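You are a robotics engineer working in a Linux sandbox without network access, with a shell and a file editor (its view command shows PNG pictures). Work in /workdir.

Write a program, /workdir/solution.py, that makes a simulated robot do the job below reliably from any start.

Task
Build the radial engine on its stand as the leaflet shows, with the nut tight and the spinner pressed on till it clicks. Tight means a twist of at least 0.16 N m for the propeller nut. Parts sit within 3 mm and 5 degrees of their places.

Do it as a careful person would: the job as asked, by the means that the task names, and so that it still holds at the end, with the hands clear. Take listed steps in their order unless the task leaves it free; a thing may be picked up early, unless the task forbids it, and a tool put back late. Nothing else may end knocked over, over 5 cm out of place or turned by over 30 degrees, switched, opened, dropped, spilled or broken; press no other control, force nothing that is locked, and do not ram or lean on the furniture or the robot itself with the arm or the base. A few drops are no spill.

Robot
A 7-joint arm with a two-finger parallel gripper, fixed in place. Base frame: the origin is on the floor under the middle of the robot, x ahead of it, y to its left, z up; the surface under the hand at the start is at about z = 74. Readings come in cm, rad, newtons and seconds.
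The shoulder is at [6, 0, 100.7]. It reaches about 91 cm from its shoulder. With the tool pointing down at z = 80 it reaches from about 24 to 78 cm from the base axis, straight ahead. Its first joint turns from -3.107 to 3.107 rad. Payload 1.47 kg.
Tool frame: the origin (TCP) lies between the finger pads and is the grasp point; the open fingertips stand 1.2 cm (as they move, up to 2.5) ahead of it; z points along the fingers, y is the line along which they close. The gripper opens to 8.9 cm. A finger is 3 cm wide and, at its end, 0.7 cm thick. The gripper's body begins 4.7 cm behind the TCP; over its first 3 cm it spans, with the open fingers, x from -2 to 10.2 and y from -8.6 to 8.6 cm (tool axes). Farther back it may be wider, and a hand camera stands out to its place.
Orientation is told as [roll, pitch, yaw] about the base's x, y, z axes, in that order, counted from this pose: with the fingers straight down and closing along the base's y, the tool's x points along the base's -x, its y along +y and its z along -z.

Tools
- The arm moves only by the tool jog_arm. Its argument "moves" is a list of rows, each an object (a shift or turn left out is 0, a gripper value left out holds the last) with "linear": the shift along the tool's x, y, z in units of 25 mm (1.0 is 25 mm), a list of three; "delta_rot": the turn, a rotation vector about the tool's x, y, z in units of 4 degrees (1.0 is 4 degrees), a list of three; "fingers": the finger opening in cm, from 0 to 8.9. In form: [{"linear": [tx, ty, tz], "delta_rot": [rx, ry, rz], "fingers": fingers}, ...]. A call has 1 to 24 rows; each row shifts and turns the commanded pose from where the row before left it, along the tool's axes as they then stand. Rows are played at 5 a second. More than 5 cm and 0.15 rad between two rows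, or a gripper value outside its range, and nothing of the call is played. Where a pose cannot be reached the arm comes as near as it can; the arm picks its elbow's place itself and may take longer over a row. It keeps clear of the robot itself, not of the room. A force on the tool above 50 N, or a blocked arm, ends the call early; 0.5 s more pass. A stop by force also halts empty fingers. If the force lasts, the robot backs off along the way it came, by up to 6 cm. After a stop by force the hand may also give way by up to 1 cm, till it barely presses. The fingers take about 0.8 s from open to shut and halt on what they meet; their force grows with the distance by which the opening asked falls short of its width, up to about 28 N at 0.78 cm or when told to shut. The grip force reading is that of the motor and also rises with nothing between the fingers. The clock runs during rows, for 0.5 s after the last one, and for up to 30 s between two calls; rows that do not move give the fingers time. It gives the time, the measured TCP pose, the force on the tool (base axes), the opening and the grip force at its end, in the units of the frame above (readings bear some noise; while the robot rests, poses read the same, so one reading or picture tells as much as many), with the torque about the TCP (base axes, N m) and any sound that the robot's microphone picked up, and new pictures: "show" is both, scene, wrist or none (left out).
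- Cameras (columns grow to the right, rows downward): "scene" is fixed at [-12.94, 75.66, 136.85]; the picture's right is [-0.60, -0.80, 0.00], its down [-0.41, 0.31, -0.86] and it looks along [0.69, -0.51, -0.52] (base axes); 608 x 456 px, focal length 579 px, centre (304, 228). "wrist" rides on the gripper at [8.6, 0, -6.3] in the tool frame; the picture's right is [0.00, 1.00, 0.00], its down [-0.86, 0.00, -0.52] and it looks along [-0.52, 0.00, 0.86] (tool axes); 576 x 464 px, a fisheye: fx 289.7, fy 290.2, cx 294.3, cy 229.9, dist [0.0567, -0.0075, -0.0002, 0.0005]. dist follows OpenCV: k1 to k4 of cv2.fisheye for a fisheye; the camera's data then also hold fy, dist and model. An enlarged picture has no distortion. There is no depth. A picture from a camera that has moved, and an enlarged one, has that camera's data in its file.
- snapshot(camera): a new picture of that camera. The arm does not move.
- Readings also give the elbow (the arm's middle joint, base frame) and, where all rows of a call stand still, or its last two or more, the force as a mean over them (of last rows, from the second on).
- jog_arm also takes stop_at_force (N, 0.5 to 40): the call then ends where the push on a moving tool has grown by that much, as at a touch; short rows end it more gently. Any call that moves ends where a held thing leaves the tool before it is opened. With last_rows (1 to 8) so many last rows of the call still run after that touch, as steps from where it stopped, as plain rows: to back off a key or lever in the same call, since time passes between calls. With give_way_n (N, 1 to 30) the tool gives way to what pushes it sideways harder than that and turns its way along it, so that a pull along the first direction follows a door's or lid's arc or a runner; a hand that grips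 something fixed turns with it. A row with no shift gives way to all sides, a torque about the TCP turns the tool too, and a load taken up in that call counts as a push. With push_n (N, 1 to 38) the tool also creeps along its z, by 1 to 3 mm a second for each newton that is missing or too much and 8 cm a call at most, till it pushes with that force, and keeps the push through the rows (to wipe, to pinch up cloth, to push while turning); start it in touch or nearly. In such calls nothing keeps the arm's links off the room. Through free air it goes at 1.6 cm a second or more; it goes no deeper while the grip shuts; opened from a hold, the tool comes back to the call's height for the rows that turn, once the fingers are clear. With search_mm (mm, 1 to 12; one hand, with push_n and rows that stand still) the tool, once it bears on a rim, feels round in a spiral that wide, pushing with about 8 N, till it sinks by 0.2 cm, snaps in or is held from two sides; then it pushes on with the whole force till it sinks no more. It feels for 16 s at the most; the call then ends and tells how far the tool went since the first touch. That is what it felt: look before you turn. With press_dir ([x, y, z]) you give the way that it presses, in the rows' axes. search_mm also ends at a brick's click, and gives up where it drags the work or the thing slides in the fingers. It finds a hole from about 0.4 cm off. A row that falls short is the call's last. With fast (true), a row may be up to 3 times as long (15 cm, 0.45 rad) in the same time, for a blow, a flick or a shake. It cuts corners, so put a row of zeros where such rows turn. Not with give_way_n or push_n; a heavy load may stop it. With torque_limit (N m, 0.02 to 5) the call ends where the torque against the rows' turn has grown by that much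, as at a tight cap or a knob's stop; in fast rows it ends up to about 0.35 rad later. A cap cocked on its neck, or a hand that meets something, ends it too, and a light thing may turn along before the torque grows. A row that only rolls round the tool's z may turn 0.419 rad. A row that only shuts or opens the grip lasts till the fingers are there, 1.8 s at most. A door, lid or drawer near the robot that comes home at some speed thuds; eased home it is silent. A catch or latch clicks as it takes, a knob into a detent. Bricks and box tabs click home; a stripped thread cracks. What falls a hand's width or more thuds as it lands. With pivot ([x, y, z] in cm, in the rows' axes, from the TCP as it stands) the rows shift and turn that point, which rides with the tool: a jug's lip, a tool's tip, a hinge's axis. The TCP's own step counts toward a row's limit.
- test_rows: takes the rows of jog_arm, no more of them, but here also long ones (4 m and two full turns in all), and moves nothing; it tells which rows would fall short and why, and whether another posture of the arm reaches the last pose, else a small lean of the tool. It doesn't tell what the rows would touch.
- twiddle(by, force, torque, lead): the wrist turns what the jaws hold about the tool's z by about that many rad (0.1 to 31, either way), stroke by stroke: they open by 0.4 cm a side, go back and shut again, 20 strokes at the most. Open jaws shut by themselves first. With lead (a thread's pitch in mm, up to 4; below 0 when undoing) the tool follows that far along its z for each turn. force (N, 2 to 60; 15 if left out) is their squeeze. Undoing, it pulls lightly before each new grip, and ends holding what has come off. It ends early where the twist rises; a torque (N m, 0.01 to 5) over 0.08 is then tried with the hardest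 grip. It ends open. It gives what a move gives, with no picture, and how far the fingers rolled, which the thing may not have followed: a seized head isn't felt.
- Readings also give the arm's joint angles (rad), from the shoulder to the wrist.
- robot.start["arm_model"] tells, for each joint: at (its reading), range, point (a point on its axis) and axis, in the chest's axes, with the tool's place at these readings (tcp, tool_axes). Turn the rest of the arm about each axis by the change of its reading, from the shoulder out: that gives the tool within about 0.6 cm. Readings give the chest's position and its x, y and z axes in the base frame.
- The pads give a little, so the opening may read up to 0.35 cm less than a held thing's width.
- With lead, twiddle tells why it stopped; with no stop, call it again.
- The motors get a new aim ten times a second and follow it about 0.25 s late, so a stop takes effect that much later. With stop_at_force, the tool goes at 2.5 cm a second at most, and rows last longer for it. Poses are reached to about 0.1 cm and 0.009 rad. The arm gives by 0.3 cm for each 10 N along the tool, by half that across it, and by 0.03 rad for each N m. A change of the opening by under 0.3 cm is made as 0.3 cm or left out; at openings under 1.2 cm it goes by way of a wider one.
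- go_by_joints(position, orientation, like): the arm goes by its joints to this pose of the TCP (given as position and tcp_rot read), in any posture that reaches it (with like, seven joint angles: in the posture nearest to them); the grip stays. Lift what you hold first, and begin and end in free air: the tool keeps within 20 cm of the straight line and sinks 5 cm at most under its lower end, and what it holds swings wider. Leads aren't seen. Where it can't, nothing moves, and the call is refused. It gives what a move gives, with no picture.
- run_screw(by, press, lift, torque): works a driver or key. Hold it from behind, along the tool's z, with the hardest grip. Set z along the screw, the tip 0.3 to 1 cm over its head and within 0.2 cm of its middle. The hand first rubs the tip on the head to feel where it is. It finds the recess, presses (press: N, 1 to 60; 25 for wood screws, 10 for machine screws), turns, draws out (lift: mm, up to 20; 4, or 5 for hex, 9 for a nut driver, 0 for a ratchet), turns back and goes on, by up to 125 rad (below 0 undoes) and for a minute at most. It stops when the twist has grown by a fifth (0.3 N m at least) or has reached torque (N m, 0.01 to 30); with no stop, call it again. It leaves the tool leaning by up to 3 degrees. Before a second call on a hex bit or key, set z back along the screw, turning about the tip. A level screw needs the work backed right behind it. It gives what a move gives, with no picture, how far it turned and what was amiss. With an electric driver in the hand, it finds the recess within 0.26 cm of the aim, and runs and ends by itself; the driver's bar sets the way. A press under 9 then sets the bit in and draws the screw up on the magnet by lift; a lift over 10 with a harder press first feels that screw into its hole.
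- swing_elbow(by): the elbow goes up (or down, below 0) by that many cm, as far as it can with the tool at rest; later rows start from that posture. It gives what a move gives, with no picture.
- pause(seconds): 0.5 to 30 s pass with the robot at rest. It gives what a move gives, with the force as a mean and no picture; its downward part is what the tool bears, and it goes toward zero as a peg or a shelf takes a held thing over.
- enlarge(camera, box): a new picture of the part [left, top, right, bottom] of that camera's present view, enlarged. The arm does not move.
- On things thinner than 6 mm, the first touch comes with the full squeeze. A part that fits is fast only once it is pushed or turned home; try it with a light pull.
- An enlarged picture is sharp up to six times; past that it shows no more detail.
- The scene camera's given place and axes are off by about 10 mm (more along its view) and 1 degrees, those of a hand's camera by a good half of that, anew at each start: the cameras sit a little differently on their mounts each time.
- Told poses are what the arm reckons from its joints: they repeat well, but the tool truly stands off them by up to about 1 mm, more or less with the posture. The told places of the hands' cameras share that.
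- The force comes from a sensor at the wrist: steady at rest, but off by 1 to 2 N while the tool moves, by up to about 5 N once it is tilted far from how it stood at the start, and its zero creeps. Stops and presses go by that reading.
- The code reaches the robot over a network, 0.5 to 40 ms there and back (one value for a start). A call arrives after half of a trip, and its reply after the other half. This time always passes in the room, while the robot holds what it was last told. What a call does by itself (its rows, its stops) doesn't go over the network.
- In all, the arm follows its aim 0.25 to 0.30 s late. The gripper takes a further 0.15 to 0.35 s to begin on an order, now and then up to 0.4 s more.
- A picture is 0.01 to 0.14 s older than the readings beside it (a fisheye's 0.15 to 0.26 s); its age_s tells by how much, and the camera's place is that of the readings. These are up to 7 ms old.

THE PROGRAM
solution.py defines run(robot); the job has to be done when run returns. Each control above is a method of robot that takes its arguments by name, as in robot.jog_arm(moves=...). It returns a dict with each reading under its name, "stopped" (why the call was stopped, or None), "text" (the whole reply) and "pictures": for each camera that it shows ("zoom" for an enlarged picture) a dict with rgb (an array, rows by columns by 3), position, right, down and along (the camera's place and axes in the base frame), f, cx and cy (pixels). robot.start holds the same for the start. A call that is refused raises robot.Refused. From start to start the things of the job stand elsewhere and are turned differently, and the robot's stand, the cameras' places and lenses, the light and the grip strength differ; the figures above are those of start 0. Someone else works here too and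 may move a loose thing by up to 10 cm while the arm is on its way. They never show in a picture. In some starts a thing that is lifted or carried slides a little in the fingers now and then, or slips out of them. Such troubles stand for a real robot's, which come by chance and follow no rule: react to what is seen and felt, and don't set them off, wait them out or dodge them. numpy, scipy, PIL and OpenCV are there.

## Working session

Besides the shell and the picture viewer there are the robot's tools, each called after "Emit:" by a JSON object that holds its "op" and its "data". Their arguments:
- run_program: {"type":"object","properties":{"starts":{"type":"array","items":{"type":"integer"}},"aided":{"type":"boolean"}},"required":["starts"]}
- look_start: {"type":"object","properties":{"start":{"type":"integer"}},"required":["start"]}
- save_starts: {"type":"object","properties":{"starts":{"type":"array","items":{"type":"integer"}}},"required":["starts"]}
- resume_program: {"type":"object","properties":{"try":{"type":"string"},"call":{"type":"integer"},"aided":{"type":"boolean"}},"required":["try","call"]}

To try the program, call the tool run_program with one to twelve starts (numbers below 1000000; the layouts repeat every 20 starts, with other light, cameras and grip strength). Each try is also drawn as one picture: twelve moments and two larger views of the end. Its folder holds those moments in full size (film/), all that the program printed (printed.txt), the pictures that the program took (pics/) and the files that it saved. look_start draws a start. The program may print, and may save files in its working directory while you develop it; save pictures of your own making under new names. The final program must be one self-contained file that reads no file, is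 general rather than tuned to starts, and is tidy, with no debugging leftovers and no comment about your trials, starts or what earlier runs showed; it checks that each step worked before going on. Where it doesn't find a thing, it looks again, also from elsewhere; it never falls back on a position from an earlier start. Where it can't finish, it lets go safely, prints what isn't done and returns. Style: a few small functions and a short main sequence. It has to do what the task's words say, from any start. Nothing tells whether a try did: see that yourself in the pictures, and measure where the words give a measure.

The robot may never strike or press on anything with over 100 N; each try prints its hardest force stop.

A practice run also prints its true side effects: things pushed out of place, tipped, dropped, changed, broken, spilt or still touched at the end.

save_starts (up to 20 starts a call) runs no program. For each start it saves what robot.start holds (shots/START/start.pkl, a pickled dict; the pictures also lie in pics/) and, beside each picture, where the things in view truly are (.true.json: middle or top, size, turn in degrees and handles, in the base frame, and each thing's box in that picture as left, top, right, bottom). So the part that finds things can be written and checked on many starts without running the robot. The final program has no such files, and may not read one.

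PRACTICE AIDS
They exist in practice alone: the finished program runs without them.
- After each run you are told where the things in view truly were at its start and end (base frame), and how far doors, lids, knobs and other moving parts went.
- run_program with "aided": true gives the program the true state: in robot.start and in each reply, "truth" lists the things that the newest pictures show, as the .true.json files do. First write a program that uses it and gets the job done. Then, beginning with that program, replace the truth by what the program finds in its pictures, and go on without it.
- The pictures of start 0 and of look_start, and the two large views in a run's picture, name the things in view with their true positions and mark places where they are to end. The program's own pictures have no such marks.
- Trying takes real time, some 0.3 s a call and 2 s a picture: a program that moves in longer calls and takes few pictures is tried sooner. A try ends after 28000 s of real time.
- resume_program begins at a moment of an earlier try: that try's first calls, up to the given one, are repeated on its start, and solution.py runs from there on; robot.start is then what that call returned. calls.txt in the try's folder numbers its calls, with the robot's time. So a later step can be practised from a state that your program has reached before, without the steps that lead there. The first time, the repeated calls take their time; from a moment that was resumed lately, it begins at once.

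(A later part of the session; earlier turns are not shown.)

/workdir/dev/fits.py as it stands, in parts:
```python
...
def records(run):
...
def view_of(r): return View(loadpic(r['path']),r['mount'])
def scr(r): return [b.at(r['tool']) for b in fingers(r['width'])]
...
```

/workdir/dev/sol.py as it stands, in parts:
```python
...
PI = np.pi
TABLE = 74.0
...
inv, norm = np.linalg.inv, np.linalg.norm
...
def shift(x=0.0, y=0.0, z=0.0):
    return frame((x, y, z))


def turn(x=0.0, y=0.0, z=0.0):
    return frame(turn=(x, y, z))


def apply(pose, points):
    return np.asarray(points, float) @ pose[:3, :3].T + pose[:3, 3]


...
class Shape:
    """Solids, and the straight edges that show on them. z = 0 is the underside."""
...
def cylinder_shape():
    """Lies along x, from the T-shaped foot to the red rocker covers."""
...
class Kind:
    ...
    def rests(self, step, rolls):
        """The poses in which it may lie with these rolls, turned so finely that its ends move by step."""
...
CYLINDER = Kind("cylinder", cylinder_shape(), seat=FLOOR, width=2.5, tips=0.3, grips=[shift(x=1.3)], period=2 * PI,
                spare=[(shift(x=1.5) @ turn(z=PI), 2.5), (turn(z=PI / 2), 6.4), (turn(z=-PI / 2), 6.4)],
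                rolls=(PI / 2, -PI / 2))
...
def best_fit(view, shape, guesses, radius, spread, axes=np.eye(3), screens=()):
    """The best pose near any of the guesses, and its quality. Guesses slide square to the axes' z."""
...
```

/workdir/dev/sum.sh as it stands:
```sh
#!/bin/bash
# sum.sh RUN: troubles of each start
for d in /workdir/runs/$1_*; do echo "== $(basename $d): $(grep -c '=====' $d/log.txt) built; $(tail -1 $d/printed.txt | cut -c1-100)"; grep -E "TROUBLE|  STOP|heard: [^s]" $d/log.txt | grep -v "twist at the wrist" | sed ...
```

Emit:
{"op": "resume_program", "data": {"try": "runs/054_start83", "call": 238, "aided": true}}

```text
start 83: the program ran to its end; ended at 1959 s after 758 calls; force stops 0; side effects: none; picture: runs/055_start83/film.png
truly, at the start (base frame, cm): exhaust ring middle [42.3, 36.3, 74.7], turned -42.0 degrees; cam gear middle [11.3, 42.5, 75.7], turned 98.0 degrees; nose case middle [27.8, 30.4, 75.5], turned -41.0 degrees; ignition ring middle [57.7, 10.7, 74.5], turned -30.0 degrees; drive washer middle [40.6, 21.2, 74.5], turned -176.0 degrees; two-blade propeller middle [14.4, 79.4, 74.6], turned 139.0 degrees; pressure washer middle [63.6, 25.3, 74.4], turned -126.0 degrees; engine cylinder middle [27.5, 63.3, 75.2], turned 79.0 degrees; engine cylinder middle [16.5, 36.9, 75.2], turned 122.0 degrees; engine cylinder middle [9.1, 68.0, 75.2], turned 28.0 degrees; engine cylinder middle [9.5, 52.6, 75.2], turned 73.0 degrees; engine cylinder middle [6.1, 58.8, 75.2], turned -145.0 degrees; engine cylinder middle [-1.6, 64.8, 75.2], turned 85.0 degrees; engine cylinder middle [1.6, 77.1, 75.2], turned -28.0 degrees; propeller nut middle [42.1, 14.8, 74.5], turned 96.0 degrees; spinner middle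 [49.0, 45.6, 75.4], turned 87.0 degrees
truly, at the end (base frame, cm): exhaust ring middle [26.2, 47.4, 76.3], turned -43.0 degrees; nose case middle [26.2, 47.4, 81.5], turned -29.0 degrees; ignition ring middle [26.1, 47.3, 81.3], turned -5.0 degrees; drive washer middle [37.9, 23.9, 75.4], turned -134.0 degrees; two-blade propeller middle [14.4, 79.4, 74.6], turned 139.0 degrees; pressure washer middle [62.3, 27.7, 74.4], turned -166.0 degrees; engine cylinder middle [21.3, 50.4, 78.7], turned 148.0 degrees; engine cylinder middle [25.5, 53.1, 78.7], turned 96.0 degrees; engine cylinder middle [31.9, 46.7, 78.7], turned -6.0 degrees; engine cylinder middle [30.2, 51.5, 78.7], turned 45.0 degrees; engine cylinder middle [20.7, 45.4, 78.7], turned -161.0 degrees; engine cylinder middle [29.3, 42.5, 78.7], turned -58.0 degrees; engine cylinder middle [24.3, 41.9, 78.7], turned -109.0 degrees; propeller nut middle [39.4, 17.3, 75.4], turned 44.0 degrees; spinner middle [46.9, 47.0, 75.2], turned 16.0 degrees; crankcase stand middle [26.2, 47.4, 81.1], turned -45.0 degrees
Trouble: no drive washer where it was expected
Trouble: no drive washer where it was expected
Trouble: no drive washer where it was expected
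Trouble: no drive washer within reach
Trouble: no drive washer where it was expected
Trouble: no drive washer where it was expected
Trouble: no drive washer where it was expected
Trouble: no drive washer where it was expected
gave up too many tries
```

Emit:
{"op": "resume_program", "data": {"try": "runs/054_start88", "call": 253, "aided": true}}

```text
start 88: the program ran to its end; ended at 2219 s after 910 calls; force stops 0; side effects: none; picture: runs/056_start88/film.png
truly, at the start (base frame, cm): exhaust ring middle [44.0, -30.8, 74.7], turned -138.0 degrees; cam gear middle [60.7, -28.8, 75.7], turned 113.0 degrees; nose case middle [37.0, -49.6, 75.5], turned 168.0 degrees; ignition ring middle [24.5, -29.0, 74.5], turned -11.0 degrees; drive washer middle [42.6, -16.4, 74.5], turned 53.0 degrees; two-blade propeller middle [83.2, -5.3, 74.6], turned 153.0 degrees; pressure washer middle [14.2, -40.5, 74.4], turned 95.0 degrees; engine cylinder middle [76.6, -17.6, 75.2], turned -44.0 degrees; engine cylinder middle [57.0, -6.0, 75.2], turned -172.0 degrees; engine cylinder middle [44.8, -8.4, 75.2], turned -76.0 degrees; engine cylinder middle [64.4, -1.8, 75.2], turned -111.0 degrees; engine cylinder middle [72.3, 13.1, 75.2], turned -153.0 degrees; engine cylinder middle [87.9, 11.3, 75.2], turned -171.0 degrees; engine cylinder middle [60.5, 7.6, 75.2], turned 56.0 degrees; propeller nut middle [27.9, -37.7, 74.5], turned -117.0 degrees; spinner middle [24.8, -48.0, 75.4], turned -173.0 degrees
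truly, at the end (base frame, cm): 
Trouble: the arm fell short
Trouble: the hand does not get clear
Trouble: the hand does not get clear
Trouble: the hand does not get clear
Trouble: the hand does not get clear
Trouble: stopped in row 6: the held thing left the tool; the commanded pose is now the measured one
Trouble: no drive washer where it was expected
Trouble: no drive washer where it was expected
Trouble: the drive washer sticks
Trouble: no drive washer where it was expected
Trouble: no drive washer where it was expected
Trouble: no drive washer where it was expected
Trouble: no drive washer where it was expected
gave up too many tries
```

```bash
cd /workdir && bash dev/sum.sh 055 14; bash dev/sum.sh 056 14
```

```text
== 055_start83: 11 built; gave up too many tries
[680 t1195] install TROUBLE no drive washer where it was expected
[726 t1308] install TROUBLE no drive washer where it was expected
[772 t1418] install TROUBLE no drive washer where it was expected
[812 t1489] install TROUBLE no drive washer within reach
[858 t1627] install TROUBLE no drive washer where it was expected
[904 t1739] install TROUBLE no drive washer where it was expected
[949 t1848] install TROUBLE no drive washer where it was expected
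[996 t1959] install TROUBLE no drive washer where it was expected
== 056_start88: 11 built; gave up too many tries
[527 t910] enter TROUBLE the arm fell short
[537 t927] withdraw TROUBLE the hand does not get clear
[544 t934] withdraw TROUBLE the hand does not get clear
[551 t941] withdraw TROUBLE the hand does not get clear
[558 t948] withdraw TROUBLE the hand does not get clear
[803 t1394]   STOP jog_arm stopped in row 6: the held thing left the tool [25.2, -38.34, 80.73] F [0.5, 0.8, -0.4]
[803 t1395] install TROUBLE stopped in row 6: the held thing left the tool
[848 t1499] install TROUBLE no drive washer where it was expected
[893 t1608] install TROUBLE no drive washer where it was expected
[975 t1773] lower TROUBLE the drive washer sticks
[1026 t1898] install TROUBLE no drive washer where it was expected
[1072 t2006] install TROUBLE no drive washer where it was expected
[1119 t2114] install TROUBLE no drive washer where it was expected
[1163 t2219] install TROUBLE no drive washer where it was expected
```

```bash
cd /workdir && awk -F'[][ ]' '$2>=490 && $2<=612' runs/056_start88/log.txt | grep -v -E "fit stand|calibrate|TRUTH" | cut -c1-250 | head -70
```

```text
[491 t848]   fit cylinder q=0.86 d=[-0.02  0.01 -0.13] r(deg)=[-0.2   2.36  0.04] err [ 0.01 -0.09 -0.06] yaw 0.5 truetilt 2
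[491 t848] install (1.3s) =====cylinder
[491 t848] CHECKPOINT cylinder
[495 t855]   fit cylinder q=0.48 d=[-0.15  0.05 -0.  ] r(deg)=[ 0.   -0.   -1.05] err [-0.01 -0.17 -0.  ] yaw -1.0 truetilt 90
[497 t857]   fit cylinder q=0.68 d=[-0.15  0.12 -0.  ] r(deg)=[-77.91 162.27   0.  ] err [-0.02 -0.1   0.05] yaw -0.2 truetilt 90
[501 t865]   fit cylinder q=0.65 d=[-0. -0. -0.] r(deg)=[ 0.   -0.   -0.78] err [-0.02 -0.1   0.05] yaw -1.0 truetilt 90
[503 t866]   fit cylinder q=0.72 d=[ 0.01 -0.02  0.  ] r(deg)=[   0.      0.   -130.19] err [-0.01 -0.12  0.05] yaw -0.7 truetilt 90
[507 t874] take (0.0s) cylinder post [ 0.17 53.2  76.33 -2.28 -0.    0.  ] w 6.49 q [-0.19  0.55  0.38  1.98 -0.31  0.67 -2.07] F [0.0, -0.5, 0.0]
[507 t874] plan_lift (0.0s) aside 0.0 3
[513 t887] set_down (0.0s) post [-0.   50.47 81.04 -0.8  -0.    1.  ] w 8.03 q [-1.17  0.54  0.96  2.34  1.55  0.46 -2.61] F [-0.6, -0.7, -0.1]
[517 t894]   fit cylinder q=0.69 d=[-0.88 -0.59 -0.  ] r(deg)=[-0.   -0.   -0.52] err [ 0.06 -0.01 -0.  ] yaw 0.1 truetilt 180
[519 t896]   fit cylinder q=0.66 d=[-1.69  0.25 -0.  ] r(deg)=[ -0.     0.   -44.84] err [-0.76  0.83  0.05] yaw -179.4 truetilt 180
[524 t903] take (0.0s) cylinder post [ 0.07 56.08 76.75  0.85 -0.    0.  ] w 2.53 q [-0.18  1.25  0.78  0.84  2.37 -1.27 -1.96] F [-0.2, -0.3, -0.2]
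[524 t903] plan_lift (0.0s) aside 0.0 3
[526 t905]   TEXT jog_arm out of reach, approached as far as the arm can: row 14 (row 14: joint 6, 7 at its end (1 is at the shoulder); short by 2.3 cm and 0.105 rad)
[527 t909]   TEXT jog_arm out of reach, approached as far as the arm can: row 1 (row 1: joint 6, 7 at its end (1 is at the shoulder); short by 1.4 cm and 0.122 rad)
[527 t910] enter TROUBLE the arm fell short post [-0.14 54.25 81.07 -0.55 -0.01  0.01] w 2.53 q [-0.64  1.51  1.64  1.14  1.59 -1.65 -3.05] F [0.1, -0.2, -0.5]
[528 t910]   TEXT swing_elbow out of reach, approached as far as the arm can: row 1
[529 t910]   TEXT jog_arm out of reach, approached as far as the arm can: row 15 (row 15: joint 6, 7 at its end (1 is at the shoulder); short by 0.4 cm and 0.0 rad)
[530 t914]   TEXT jog_arm out of reach, approached as far as the arm can: row 9 (row 9: joint 6, 7 at its end (1 is at the shoulder); short by 0.4 cm and 0.0 rad)
[535 t925] set_down (0.0s) post [-0.13 52.22 84.82 -0.54  0.    0.  ] w 4.07 q [-0.69  1.27  1.42  1.26  1.9  -1.53 -3.02] F [-0.1, -0.3, -0.3]
[535 t925] clear_hand (0.1s) post [-0.13 52.22 84.82 -0.54  0.    0.  ] w 4.07 q [-0.69  1.27  1.42  1.26  1.9  -1.53 -3.02] F [-0.1, -0.3, -0.3]
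[536 t925]   TEXT jog_arm out of reach, approached as far as the arm can: row 2 (row 2: joint 6, 7 at its end (1 is at the shoulder); short by 1.1 cm and 0.052 rad)
[537 t926]   TEXT jog_arm out of reach, approached as far as the arm can: row 1 (row 1: joint 6, 7 at its end (1 is at the shoulder); short by 2.8 cm and 0.122 rad)
[537 t927] withdraw TROUBLE the hand does not get clear post [-0.12 52.08 87.18 -0.62 -0.    0.01] w 4.07 q [-0.7   1.34  1.58  1.26  1.78 -1.65 -3.06] F [0.0, -0.6, 0.0]
[538 t927]   TEXT swing_elbow out of reach, approached as far as the arm can: row 1
[540 t929]   TEXT jog_arm out of reach, approached as far as the arm can: row 3 (row 3: joint 6, 7 at its end (1 is at the shoulder); short by 1.1 cm and 0.0 rad)
[541 t930]   TEXT jog_arm out of reach, approached as far as the arm can: row 2 (row 2: joint 6, 7 at its end (1 is at the shoulder); short by 0.7 cm and 0.017 rad)
[542 t931]   TEXT jog_arm out of reach, approached as far as the arm can: row 4 (row 4: joint 6, 7 at its end (1 is at the shoulder); short by 0.6 cm and 0.0 rad)
[542 t932] clear_hand (0.0s) post [-0.12 51.64 91.   -0.6  -0.01  0.01] w 4.88 q [-0.7   1.26  1.59  1.24  1.84 -1.67 -3.06] F [-0.3, -0.2, -0.1]
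[543 t932]   TEXT jog_arm out of reach, approached as far as the arm can: row 2 (row 2: joint 6, 7 at its end (1 is at the shoulder); short by 1.8 cm and 0.105 rad)
[544 t933]   TEXT jog_arm out of reach, approached as far as the arm can: row 1 (row 1: joint 6, 7 at its end (1 is at the shoulder); short by 2.3 cm and 0.14 rad)
[544 t934] withdraw TROUBLE the hand does not get clear post [-0.12 51.44 91.25 -0.61 -0.02  0.02] w 4.88 q [-0.71  1.25  1.59  1.27  1.85 -1.67 -3.05] F [-0.2, -0.4, -0.4]
[545 t934]   TEXT swing_elbow out of reach, approached as far as the arm can: row 1
[547 t936]   TEXT jog_arm out of reach, approached as far as the arm can: row 3 (row 3: joint 6, 7 at its end (1 is at the shoulder); short by 0.8 cm and 0.0 rad)
[548 t937]   TEXT jog_arm out of reach, approached as far as the arm can: row 2 (row 2: joint 6, 7 at its end (1 is at the shoulder); short by 0.9 cm and 0.017 rad)
[549 t938]   TEXT jog_arm out of reach, approached as far as the arm can: row 4 (row 4: joint 6, 7 at its end (1 is at the shoulder); short by 0.6 cm and 0.0 rad)
[549 t940] clear_hand (0.0s) post [-0.11 50.92 94.6  -0.6  -0.03  0.03] w 5.68 q [-0.71  1.16  1.56  1.25  1.94 -1.66 -3.06] F [-0.1, -0.3, -0.1]
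[550 t940]   TEXT jog_arm out of reach, approached as far as the arm can: row 2 (row 2: joint 6, 7 at its end (1 is at the shoulder); short by 1.5 cm and 0.105 rad)
[551 t940]   TEXT jog_arm out of reach, approached as far as the arm can: row 1 (row 1: joint 6, 7 at its end (1 is at the shoulder); short by 1.9 cm and 0.14 rad)
[551 t941] withdraw TROUBLE the hand does not get clear post [-0.11 50.82 94.72 -0.61 -0.03  0.04] w 5.68 q [-0.72  1.15  1.57  1.28  1.94 -1.65 -3.06] F [-0.1, -0.1, -0.4]
[552 t941]   TEXT swing_elbow out of reach, approached as far as the arm can: row 1
[554 t943]   TEXT jog_arm out of reach, approached as far as the arm can: row 2 (row 2: joint 6, 7 at its end (1 is at the shoulder); short by 1.1 cm and 0.0 rad)
[555 t944]   TEXT jog_arm out of reach, approached as far as the arm can: row 2 (row 2: joint 6, 7 at its end (1 is at the shoulder); short by 0.8 cm and 0.0 rad)
[556 t945]   TEXT jog_arm out of reach, approached as far as the arm can: row 3 (row 3: joint 6, 7 at its end (1 is at the shoulder); short by 0.6 cm and 0.0 rad)
[556 t946] clear_hand (0.0s) post [-0.11 50.3  97.17 -0.59 -0.04  0.05] w 6.49 q [-0.72  1.1   1.57  1.26  1.98 -1.67 -3.06] F [-0.4, -0.2, -0.1]
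[557 t946]   TEXT jog_arm out of reach, approached as far as the arm can: row 2 (row 2: joint 6, 7 at its end (1 is at the shoulder); short by 1.3 cm and 0.105 rad)
[558 t947]   TEXT jog_arm out of reach, approached as far as the arm can: row 1 (row 1: joint 6, 7 at its end (1 is at the shoulder); short by 1.4 cm and 0.122 rad)
[558 t948] withdraw TROUBLE the hand does not get clear post [-0.11 50.16 97.31 -0.6  -0.05  0.05] w 6.49 q [-0.73  1.09  1.57  1.28  1.98 -1.66 -3.06] F [-0.3, -0.5, -0.2]
[559 t948]   TEXT swing_elbow out of reach, approached as far as the arm can: row 1
[561 t950]   TEXT jog_arm out of reach, approached as far as the arm can: row 2 (row 2: joint 6, 7 at its end (1 is at the shoulder); short by 0.8 cm and 0.0 rad)
[562 t951]   TEXT jog_arm out of reach, approached as far as the arm can: row 2 (row 2: joint 6, 7 at its end (1 is at the shoulder); short by 0.9 cm and 0.0 rad)
[563 t952]   TEXT jog_arm out of reach, approached as far as the arm can: row 3 (row 3: joint 6, 7 at its end (1 is at the shoulder); short by 0.6 cm and 0.0 rad)
[563 t953] clear_hand (0.0s) post [-0.1  49.63 99.45 -0.59 -0.05  0.06] w 7.28 q [-0.74  1.04  1.57  1.27  2.03 -1.67 -3.06] F [-0.3, -0.5, -0.4]
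[564 t953]   TEXT jog_arm out of reach, approached as far as the arm can: row 2 (row 2: joint 6, 7 at its end (1 is at the shoulder); short by 1.1 cm and 0.105 rad)
[565 t954]   TEXT jog_arm out of reach, approached as far as the arm can: row 1 (row 1: joint 6, 7 at its end (1 is at the shoulder); short by 1.2 cm and 0.122 rad)
[566 t964] withdraw (0.0s) post [ -0.1   53.99 107.97  -1.57   0.    -0.  ] w 7.28 q [-0.14  0.22  0.04  1.44 -0.01  1.48 -1.56] F [-0.5, 0.1, -0.3]
[600 t1024] find_parts (5.7s) propeller[83.  -5.3] nose case[ 37.1 -49.6] cylinder[72.6 13.1] cylinder[56.5 -7.5] cylinder[88.6 11.1] spinner[ 22.3 -49.1] pressure wa[ 10.6 -40.5] propeller n[ 24.1 -38.2] drive washe[ 24.3 -40.9] ignition ri[ 21.9 -2
[600 t1024] take_stock (27.9s) 
[600 t1024] CHECKPOINT cylinder
[605 t1061]   fit cylinder q=0.69 d=[ 0.05  0.35 -0.  ] r(deg)=[-0.    0.   -7.65] err [ 0.02 -0.   -0.  ] yaw 0.3 truetilt 180
[607 t1063]   fit cylinder q=0.62 d=[0.38 0.5  0.  ] r(deg)=[  38.97 -175.73    0.  ] err [0.34 0.15 0.05] yaw 0.5 truetilt 180
[612 t1070] take (0.0s) cylinder post [-0.13 52.13 76.77 -0.55 -0.   -0.  ] w 2.53 q [-0.23  0.47  0.11  2.04 -0.09  0.64 -0.49] F [0.1, 0.2, 0.3]
[612 t1070] plan_lift (0.0s) aside 0.0 3
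```

```bash
cd /workdir && awk -F'[][ ]' '$2>=770 && $2<=1030' runs/056_start88/log.txt | grep -v -E "fit stand|calibrate|TRUTH|swing_elbow|withdraw|take_stock|CHECKP" | cut -c1-220 | head -60; echo; grep -E "find_parts|fit drive" runs/055_start83/log.txt | cut -c1-200 | tail -22
```

```text
[772 t1350]   fit ignition ring q=0.72 d=[ 0.02 -0.05  0.01] r(deg)=[-0.13  0.19  0.  ] err [ 0.06 -0.05  0.01] yaw 0.0 truetilt 180
[775 t1354] sink (0.0s) True goal 6.60 h 6.59
[775 t1354] enter (0.7s) post [-0.38 52.04 89.8   1.46 -0.    0.  ] w 5.57 q [-0.76  0.26  0.41  1.95 -0.13  0.96  1.55] F [0.8, 1.1, -0.1]
[776 t1356] sink (0.0s) True goal 2.60 h 2.65
[777 t1358] sink (0.0s) True goal 1.20 h 1.19
[778 t1359] sink (0.0s) True goal 0.80 h 0.75
[778 t1359] lower (0.0s) h 0.75
[784 t1367]   fit ignition ring q=0.64 d=[0.   0.05 0.05] r(deg)=[-0.31  0.07 -0.  ] err [ 0.   -0.01  0.04] yaw 0.0 truetilt 180
[784 t1367] install (2.7s) =====ignition ring
[789 t1377]   fit drive washer q=0.30 d=[ 0.18  2.5  -0.  ] r(deg)=[-0.  0.  0.] err [-15.65 -19.18  -0.9 ] yaw 0.0 truetilt 90
[791 t1379]   fit drive washer q=0.76 d=[ 0.19  2.36 -0.  ] r(deg)=[  0.    -0.   -87.03] err [-15.64 -19.31  -0.06] yaw 0.0 truetilt 90
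[795 t1385]   fit drive washer q=0.69 d=[-0.03  0.21 -0.  ] r(deg)=[0. 0. 0.] err [-15.67 -19.11  -0.06] yaw 0.0 truetilt 90
[797 t1386]   fit drive washer q=0.72 d=[-0.03  0.2  -0.  ] r(deg)=[ -0.     0.   -86.03] err [-15.67 -19.12  -0.06] yaw 0.0 truetilt 90
[802 t1394] take (0.0s) drive washer post [-1.11 42.79 76.73 -1.1   0.01 -0.  ] w 2.75 q [-1.22  0.25  0.11  2.4  -0.05  0.51 -1.06] F [0.3, 0.9, -0.2]
[802 t1394] plan_lift (0.0s) aside 0.0 3
[803 t1394]   STOP jog_arm stopped in row 6: the held thing left the tool; the commanded pose is now the measured one [25.2, -38.34, 80.73] F [0.5, 0.8, -0.4]
[803 t1395] install TROUBLE stopped in row 6: the held thing left the tool; the commanded pose is now the measured one post [-1.11 42.88 80.73 -1.1  -0.01  0.  ] w 0.0 q [-1.22  0.14  0.11  2.4  -0.03  0.6  -1.07] F [0.5
[807 t1401] clear_hand (0.0s) post [-1.11 42.84 88.7  -1.1  -0.01  0.  ] w 0.79 q [-1.2  -0.03  0.1   2.33  0.    0.84 -1.1 ] F [0.4, 0.7, -0.3]
[842 t1460] find_parts (2.9s) propeller[83.  -5.3] spinner[ 22.3 -49.1] pressure wa[ 10.6 -40.5] propeller n[ 24.3 -38.6] drive washe[ 61.9 -23. ]
[846 t1498]   fit drive washer q=0.37 d=[-2.98  2.05 -0.  ] r(deg)=[ 0. -0.  0.] err [18.85 -1.72 -0.9 ] yaw 0.0 truetilt 90
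[848 t1499]   fit drive washer q=0.54 d=[-2.95  0.99 -0.  ] r(deg)=[ -0.    -0.   146.93] err [18.88 -2.79 -0.06] yaw 0.0 truetilt 90
[848 t1499] install TROUBLE no drive washer where it was expected post [-0.4  62.22 84.79  0.38  0.   -0.2 ] w 8.71 q [-0.66  0.84  0.38  1.17 -0.2   1.36  0.47] F [0.7, 0.8, -0.4]
[852 t1505] clear_hand (0.0s) post [-0.41 63.66 92.56  0.37  0.   -0.2 ] w 8.71 q [-0.5   0.87  0.14  0.85 -0.04  1.61  0.38] F [0.6, 1.0, -0.5]
[887 t1570] find_parts (3.3s) propeller[83.  -5.3] spinner[ 22.3 -49.1] pressure wa[ 10.6 -40.8] propeller n[ 24.1 -38.8] drive washe[ 46.2 -19.3]
[891 t1607]   fit drive washer q=0.25 d=[1.49 0.42 0.  ] r(deg)=[-0. -0. -0.] err [ 7.6   0.37 -0.9 ] yaw 0.0 truetilt 90
[893 t1608]   fit drive washer q=0.40 d=[ 2.19  0.59 -0.  ] r(deg)=[  0.    -0.   -89.92] err [ 8.3   0.54 -0.06] yaw 0.0 truetilt 90
[893 t1608] install TROUBLE no drive washer where it was expected post [-0.54 37.44 81.16 -0.55 -0.01  1.  ] w 8.71 q [-0.95 -0.05  0.12  2.85  2.08  0.8  -2.79] F [0.9, 0.9, -0.2]
[897 t1614] clear_hand (0.0s) post [-0.65 31.74 85.52 -0.66 -0.01  1.  ] w 8.71 q [-1.09 -0.43  0.    3.04  1.65  0.84 -2.5 ] F [0.9, 0.9, -0.2]
[932 t1676] find_parts (3.1s) propeller[83.  -5.3] spinner[ 22.3 -49.1] pressure wa[ 10.6 -40.5] propeller n[ 24.3 -38.6] drive washe[ 24.3 -41.2]
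[937 t1716]   fit drive washer q=0.31 d=[0.12 2.93 0.  ] r(deg)=[ 0. -0. -0.] err [-15.7  -19.03  -0.9 ] yaw 0.0 truetilt 90
[939 t1717]   fit drive washer q=0.69 d=[ 0.16  2.52 -0.  ] r(deg)=[ 0.    0.   95.87] err [-15.66 -19.44  -0.06] yaw 0.0 truetilt 90
[943 t1723]   fit drive washer q=0.67 d=[-0.06 -0.1   0.  ] r(deg)=[-0.  0. -0.] err [-15.72 -19.54  -0.06] yaw 0.0 truetilt 90
[945 t1725]   fit drive washer q=0.73 d=[-0.06 -0.09 -0.  ] r(deg)=[-0.   -0.   94.02] err [-15.72 -19.53  -0.06] yaw 0.0 truetilt 90
[949 t1732] take (0.0s) drive washer post [-1.14 42.54 76.85  1.95 -0.    0.  ] w 2.68 q [-0.97  0.24 -0.17  2.41  0.08  0.5   1.89] F [0.4, 1.0, -0.5]
[949 t1732] plan_lift (0.0s) aside 0.0 3
[955 t1744] set_down (0.0s) post [-0.84 48.3  81.22  2.14 -0.    1.  ] w 4.29 q [-0.45  0.86 -0.13  1.41 -0.51  1.69  2.56] F [0.5, 1.1, -0.8]
[959 t1750]   fit drive washer q=0.77 d=[ 0.74  0.03 -0.  ] r(deg)=[-0.  0.  0.] err [ -9.09 -18.01  -0.9 ] yaw 0.0 truetilt 90
[964 t1756] take (0.0s) drive washer post [-0.98 44.86 76.65  1.48 -0.    0.01] w 2.68 q [-0.88  0.29 -0.1   2.33  0.04  0.52  1.45] F [0.4, 1.1, -0.4]
[964 t1756] plan_lift (0.0s) aside 0.0 3
[968 t1765]   fit drive washer q=0.85 d=[ 0.17 -0.08 -0.26] r(deg)=[-0.12  1.32 -0.  ] err [14.45 -0.13 16.68] yaw 0.0 truetilt 90
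[971 t1769] sink (0.0s) True goal 4.40 h 4.46
[971 t1769] enter (0.4s) post [-0.38 52.05 89.87  1.45  0.   -0.03] w 2.68 q [-0.55  0.24  0.18  1.95 -0.02  0.96  1.46] F [-0.7, -1.4, -0.1]
[972 t1770]     feel False left [-0.01 -0.07  2.13] F [-0.8, -1.3, 1.2] M [-0.24, 0.14, 0.02]
[973 t1771]     feel False left [0.   0.   2.13] F [0.3, -0.2, 0.5] M [-0.24, 0.11, 0.0]
[974 t1772]     feel False left [-0.01  0.    2.13] F [0.7, 0.3, 0.2] M [-0.2, 0.12, 0.02]
[975 t1773]     feel False left [0.01 0.   2.13] F [0.4, 0.7, 0.5] M [-0.19, 0.11, 0.02]
[975 t1773] sink (0.0s) False goal 2.00 h 4.13
[975 t1773] lower TROUBLE the drive washer sticks post [-0.38 52.07 89.54  1.45  0.   -0.03] w 2.68 q [-0.55  0.24  0.17  1.95 -0.02  0.95  1.46] F [0.4, 0.7, 0.5]
[980 t1790]     feel False left [0.01 0.05 0.08] F [0.5, 1.2, 0.4] M [-0.18, 0.07, 0.02]
[983 t1794] set_down (1.0s) post [-0.26 41.41 84.7  -2.44  0.    0.  ] w 4.25 q [-0.7   0.01  0.44  2.41 -0.01  0.73 -2.43] F [0.6, 1.3, -0.1]
[983 t1794] clear_hand (1.1s) post [-0.26 41.41 84.7  -2.44  0.    0.  ] w 4.25 q [-0.7   0.01  0.44  2.41 -0.01  0.73 -2.43] F [0.6, 1.3, -0.1]
[1020 t1859] find_parts (3.3s) propeller[83.  -5.3] spinner[ 22.3 -49.1] pressure wa[ 10.7 -40.7] propeller n[ 46.  -10.6] drive washe[ 37.7 -58.6]
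[1024 t1897]   fit drive washer q=0.03 d=[ 0.39  0.03 -0.  ] r(deg)=[-0. -0. -0.] 
[1026 t1898]   fit drive washer q=0.03 d=[ 1.1   0.63 -0.  ] r(deg)=[ -0.    -0.   121.28] 
[1026 t1898] install TROUBLE no drive washer where it was expected post [-1.08 66.61 84.75  1.54  0.    0.  ] w 4.25 q [-0.89  0.82 -0.29  1.21  0.23  1.13  1.43] F [1.1, 0.6, -0.3]
[1030 t1905] clear_hand (0.0s) post [-1.08 66.56 92.72  1.54  0.    0.  ] w 5.04 q [-0.9   0.77 -0.31  1.07  0.22  1.32  1.44] F [1.0, 0.7, -0.6]

[310 t561] find_parts (6.4s) exhaust rin[42.4 36.2] propeller[14.3 79.2] nose case[27.8 30.4] cylinder[ 9.6 52.6] cylinder[ 6.4 58.8] cylinder[16.5 36.6] cylinder[ 9.2 68.4] cylinder[-1.2 65.3] cylind
[678 t1193]   fit drive washer q=0.05 d=[-0.63 -1.3   0.  ] r(deg)=[ 0.  0. -0.] err [-38.65  54.5   -0.9 ] yaw 0.0 truetilt 90
[680 t1195]   fit drive washer q=0.06 d=[ 1.11 -1.16 -0.  ] r(deg)=[  0.    0.  153.7] err [-36.91  54.65  -0.06] yaw 0.0 truetilt 90
[719 t1263] find_parts (3.6s) propeller[14.3 79.2] spinner[46.8 47.1] pressure wa[62.2 27.5] propeller n[39.3 17. ] drive washe[25.7 39. ]
[724 t1307]   fit drive washer q=0.29 d=[-1.52  2.69 -0.  ] r(deg)=[-0.  0. -0.] err [-13.71  17.82  -0.9 ] yaw 0.0 truetilt 90
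[726 t1308]   fit drive washer q=0.53 d=[-0.46  2.58 -0.  ] r(deg)=[ 0.    0.   86.14] err [-12.66  17.71  -0.06] yaw 0.0 truetilt 90
[766 t1380] find_parts (3.7s) propeller[14.3 79.2] spinner[46.8 47.1] pressure wa[62.2 27.5] propeller n[39.3 17. ] drive washe[18.  52.9]
[770 t1416]   fit drive washer q=0.27 d=[ 2.99 -1.25  0.  ] r(deg)=[-0. -0. -0.] err [-16.87  27.73  -0.9 ] yaw 0.0 truetilt 90
[772 t1418]   fit drive washer q=0.47 d=[ 2.14 -2.92  0.  ] r(deg)=[ -0.    -0.   144.91] err [-17.72  26.06  -0.06] yaw 0.0 truetilt 90
[812 t1489] find_parts (3.7s) propeller[14.3 79.2] spinner[46.6 47.3] pressure wa[62.2 27.5] propeller n[39.5 17.1] drive washe[28.4 55.3]
[852 t1588] find_parts (3.5s) propeller[14.3 79.2] spinner[46.8 47.1] pressure wa[62.2 27.5] propeller n[39.3 17. ] drive washe[23.4 56. ]
[856 t1626]   fit drive washer q=0.14 d=[ 1.77 -1.13 -0.  ] r(deg)=[ 0. -0. -0.] err [-12.73  30.97  -0.9 ] yaw 0.0 truetilt 90
[858 t1627]   fit drive washer q=0.45 d=[ 2.2  -2.74 -0.  ] r(deg)=[ -0.     0.   -64.87] err [-12.29  29.36  -0.06] yaw 0.0 truetilt 90
[897 t1698] find_parts (4.0s) propeller[14.3 79.2] spinner[46.6 47.3] pressure wa[62.2 27.5] propeller n[39.3 17. ] drive washe[28.2 55.4]
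[902 t1737]   fit drive washer q=0.37 d=[-1.04 -2.49 -0.  ] r(deg)=[0. 0. 0.] err [-10.73  29.05  -0.9 ] yaw 0.0 truetilt 90
[904 t1739]   fit drive washer q=0.43 d=[-1.1  -2.06 -0.  ] r(deg)=[  0.     0.   171.01] err [-10.79  29.49  -0.06] yaw 0.0 truetilt 90
[943 t1810] find_parts (3.6s) propeller[14.3 79.2] spinner[46.6 47.3] pressure wa[62.2 27.5] propeller n[39.3 17. ] drive washe[36.4 46.1]
[947 t1846]   fit drive washer q=0.12 d=[0.11 0.38 0.  ] r(deg)=[-0. -0. -0.] err [-1.35 22.61 -0.9 ] yaw 0.0 truetilt 90
[949 t1848]   fit drive washer q=0.19 d=[-0.07  1.54 -0.  ] r(deg)=[  0.     0.   178.86] err [-1.53 23.77 -0.06] yaw 0.0 truetilt 90
[989 t1918] find_parts (3.4s) propeller[14.3 79.2] spinner[46.6 47.3] pressure wa[62.2 27.5] propeller n[39.3 17. ] drive washe[33.9 52.3]
[994 t1958]   fit drive washer q=0.13 d=[-1.11 -0.53 -0.  ] r(deg)=[-0. -0.  0.] err [-5.13 27.92 -0.9 ] yaw 0.0 truetilt 90
[996 t1959]   fit drive washer q=0.17 d=[ 0.96 -0.66  0.  ] r(deg)=[-0.   -0.   41.77] err [-3.06 27.79 -0.06] yaw 0.0 truetilt 90
```

```bash
cd /workdir && python - <<'EOF'
import re,glob,numpy as np
rows=[]
for f in glob.glob('runs/04[13]_*/log.txt')+glob.glob('runs/05[1356]_*/log.txt'):
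    for l in open(f):
        m=re.search(r'post \[(.*?)\] w \S+ q \[(.*?)\]',l)
        if m: rows.append((f.split('/')[1],l.split()[2],np.array(m[1].split(),float),np.array(m[2].split(),float)))
q5=np.array([r[3][5] for r in rows]); print(len(rows),np.sort(q5[q5>-1.0])[:12])
w=lambda a:(a+np.pi)%(2*np.pi)-np.pi
print('q6', np.sort([abs(w(r[2][3]-r[3][6])) for r in rows if r[3][5]>-1])[-8:])
print('q4+q6', np.sort([abs(w(r[2][3]-r[3][6]-r[3][4])) for r in rows])[-8:])
for r in rows:
    if -1<r[3][5]<0.0: print(r)
EOF
cd dev; cat > t33.py <<'EOF'
from maps import *
import sol
def shape_with(n):
    s=cylinder_shape(); rods=[e for e in s.ends if abs(e[0][2]-2.3)<1e-6]
    return Shape(s.solids, list(s.ends)+rods*n)
SS=[shape_with(n) for n in (0,1,2)]
for pat in ('054_start83','054_start88','055_start83','056_start88'):
    for r in records(pat):
        if r['name']!='cylinder' or len(r['guesses'])<100: continue
        v=view_of(r); place=shift(*apply(r['guesses'][0],CYLINDER.shape.middle)[:2],TABLE)
        c=place[:3,3]; t=min([t for t in r['truth'] if 'cyl' in t['name']],key=lambda t:norm(c-t['centre']))
        out=[]
        for s in SS:
            o=[]
            for roll in (0,PI/2,-PI/2,PI):
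                g=shift(*t['centre'][:2],TABLE)@turn(z=np.radians(t['yaw']))@CYLINDER.rests(100,[roll])[0]
                o.append(best_fit(v,s,[g],0.6,(0.5,0.5,0,0,0,0.2),screens=scr(r))[1])
            out.append(str(np.array(o)))
        print(pat,r['pic'],t['tilt'],*out,flush=True)
EOF
python t33.py | cut -c1-160
```

```text
1807 [-0.28 -0.08 -0.03 -0.03 -0.02 -0.01 -0.    0.01  0.03  0.03  0.09  0.09]
q6 [1.42 1.45 1.81 1.84 1.84 2.09 2.24 2.36]
q4+q6 [0.62 0.66 0.66 0.77 0.79 0.9  0.91 1.06]
('041_start50', 'set_down', array([ 1.250e+00,  5.759e+01,  8.397e+01,  5.000e-02, -0.000e+00,
        5.500e-01]), array([ 1.41,  0.33, -0.13,  2.29,  0.11, -0.03, -0.03]))
('043_start55', 'set_down', array([7.500e-01, 5.727e+01, 8.330e+01, 4.700e-01, 1.000e-02, 7.000e-01]), array([ 1.64,  0.54, -0.96,  2.25, -0.87, -0.08,  1.5 ]))
('043_start57', 'set_down', array([ 1.41, 56.6 , 82.96,  0.24,  0.  ,  0.69]), array([ 2.15,  0.48, -0.79,  2.37, -0.39, -0.28,  0.77]))
('051_start90', 'set_down', array([1.190e+00, 5.742e+01, 8.398e+01, 5.000e-02, 1.000e-02, 5.500e-01]), array([ 1.22,  0.32, -0.05,  2.29, -0.18, -0.02,  0.22]))
('056_start88', 'set_down', array([ 1.700e-01,  5.595e+01,  8.404e+01, -1.000e-02,  0.000e+00,
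        5.500e-01]), array([-0.16,  0.31,  0.24,  2.3 , -0.7 , -0.01,  0.56]))
('051_start82', 'set_down', array([ 9.400e-01,  5.864e+01,  8.335e+01,  4.300e-01, -1.000e-02,
        7.000e-01]), array([ 1.66,  0.5 , -0.81,  2.17, -1.07, -0.03,  1.61]))
054_start83 269 90 [0.46 0.58 0.65 0.5 ] [0.47 0.65 0.66 0.5 ] [0.49 0.69 0.67 0.5 ]
054_start83 275 90 [0.54 0.72 0.61 0.56] [0.54 0.73 0.53 0.56] [0.54 0.75 0.48 0.55]
054_start83 282 90 [0.47 0.69 0.61 0.54] [0.42 0.72 0.55 0.55] [0.42 0.73 0.49 0.55]
054_start88 271 90 [0.54 0.66 0.64 0.55] [0.52 0.63 0.64 0.55] [0.51 0.61 0.67 0.55]
054_start88 277 90 [0.49 0.68 0.63 0.57] [0.45 0.68 0.58 0.57] [0.42 0.68 0.51 0.58]
055_start83 415 90 [0.46 0.6  0.63 0.47] [0.48 0.59 0.65 0.47] [0.48 0.58 0.65 0.47]
055_start83 421 90 [0.55 0.72 0.6  0.54] [0.55 0.73 0.53 0.54] [0.54 0.75 0.47 0.53]
055_start83 428 90 [0.46 0.67 0.6  0.53] [0.42 0.7  0.53 0.54] [0.41 0.72 0.46 0.55]
056_start88 497 90 [0.48 0.62 0.67 0.51] [0.48 0.62 0.68 0.51] [0.48 0.61 0.68 0.51]
056_start88 503 90 [0.53 0.72 0.64 0.56] [0.52 0.7  0.6  0.55] [0.52 0.72 0.57 0.55]
056_start88 519 180 [0.7  0.66 0.69 0.78] [0.65 0.64 0.71 0.78] [0.62 0.64 0.73 0.78]
056_start88 607 180 [0.7  0.61 0.7  0.79] [0.64 0.6  0.71 0.79] [0.61 0.58 0.73 0.79]
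```

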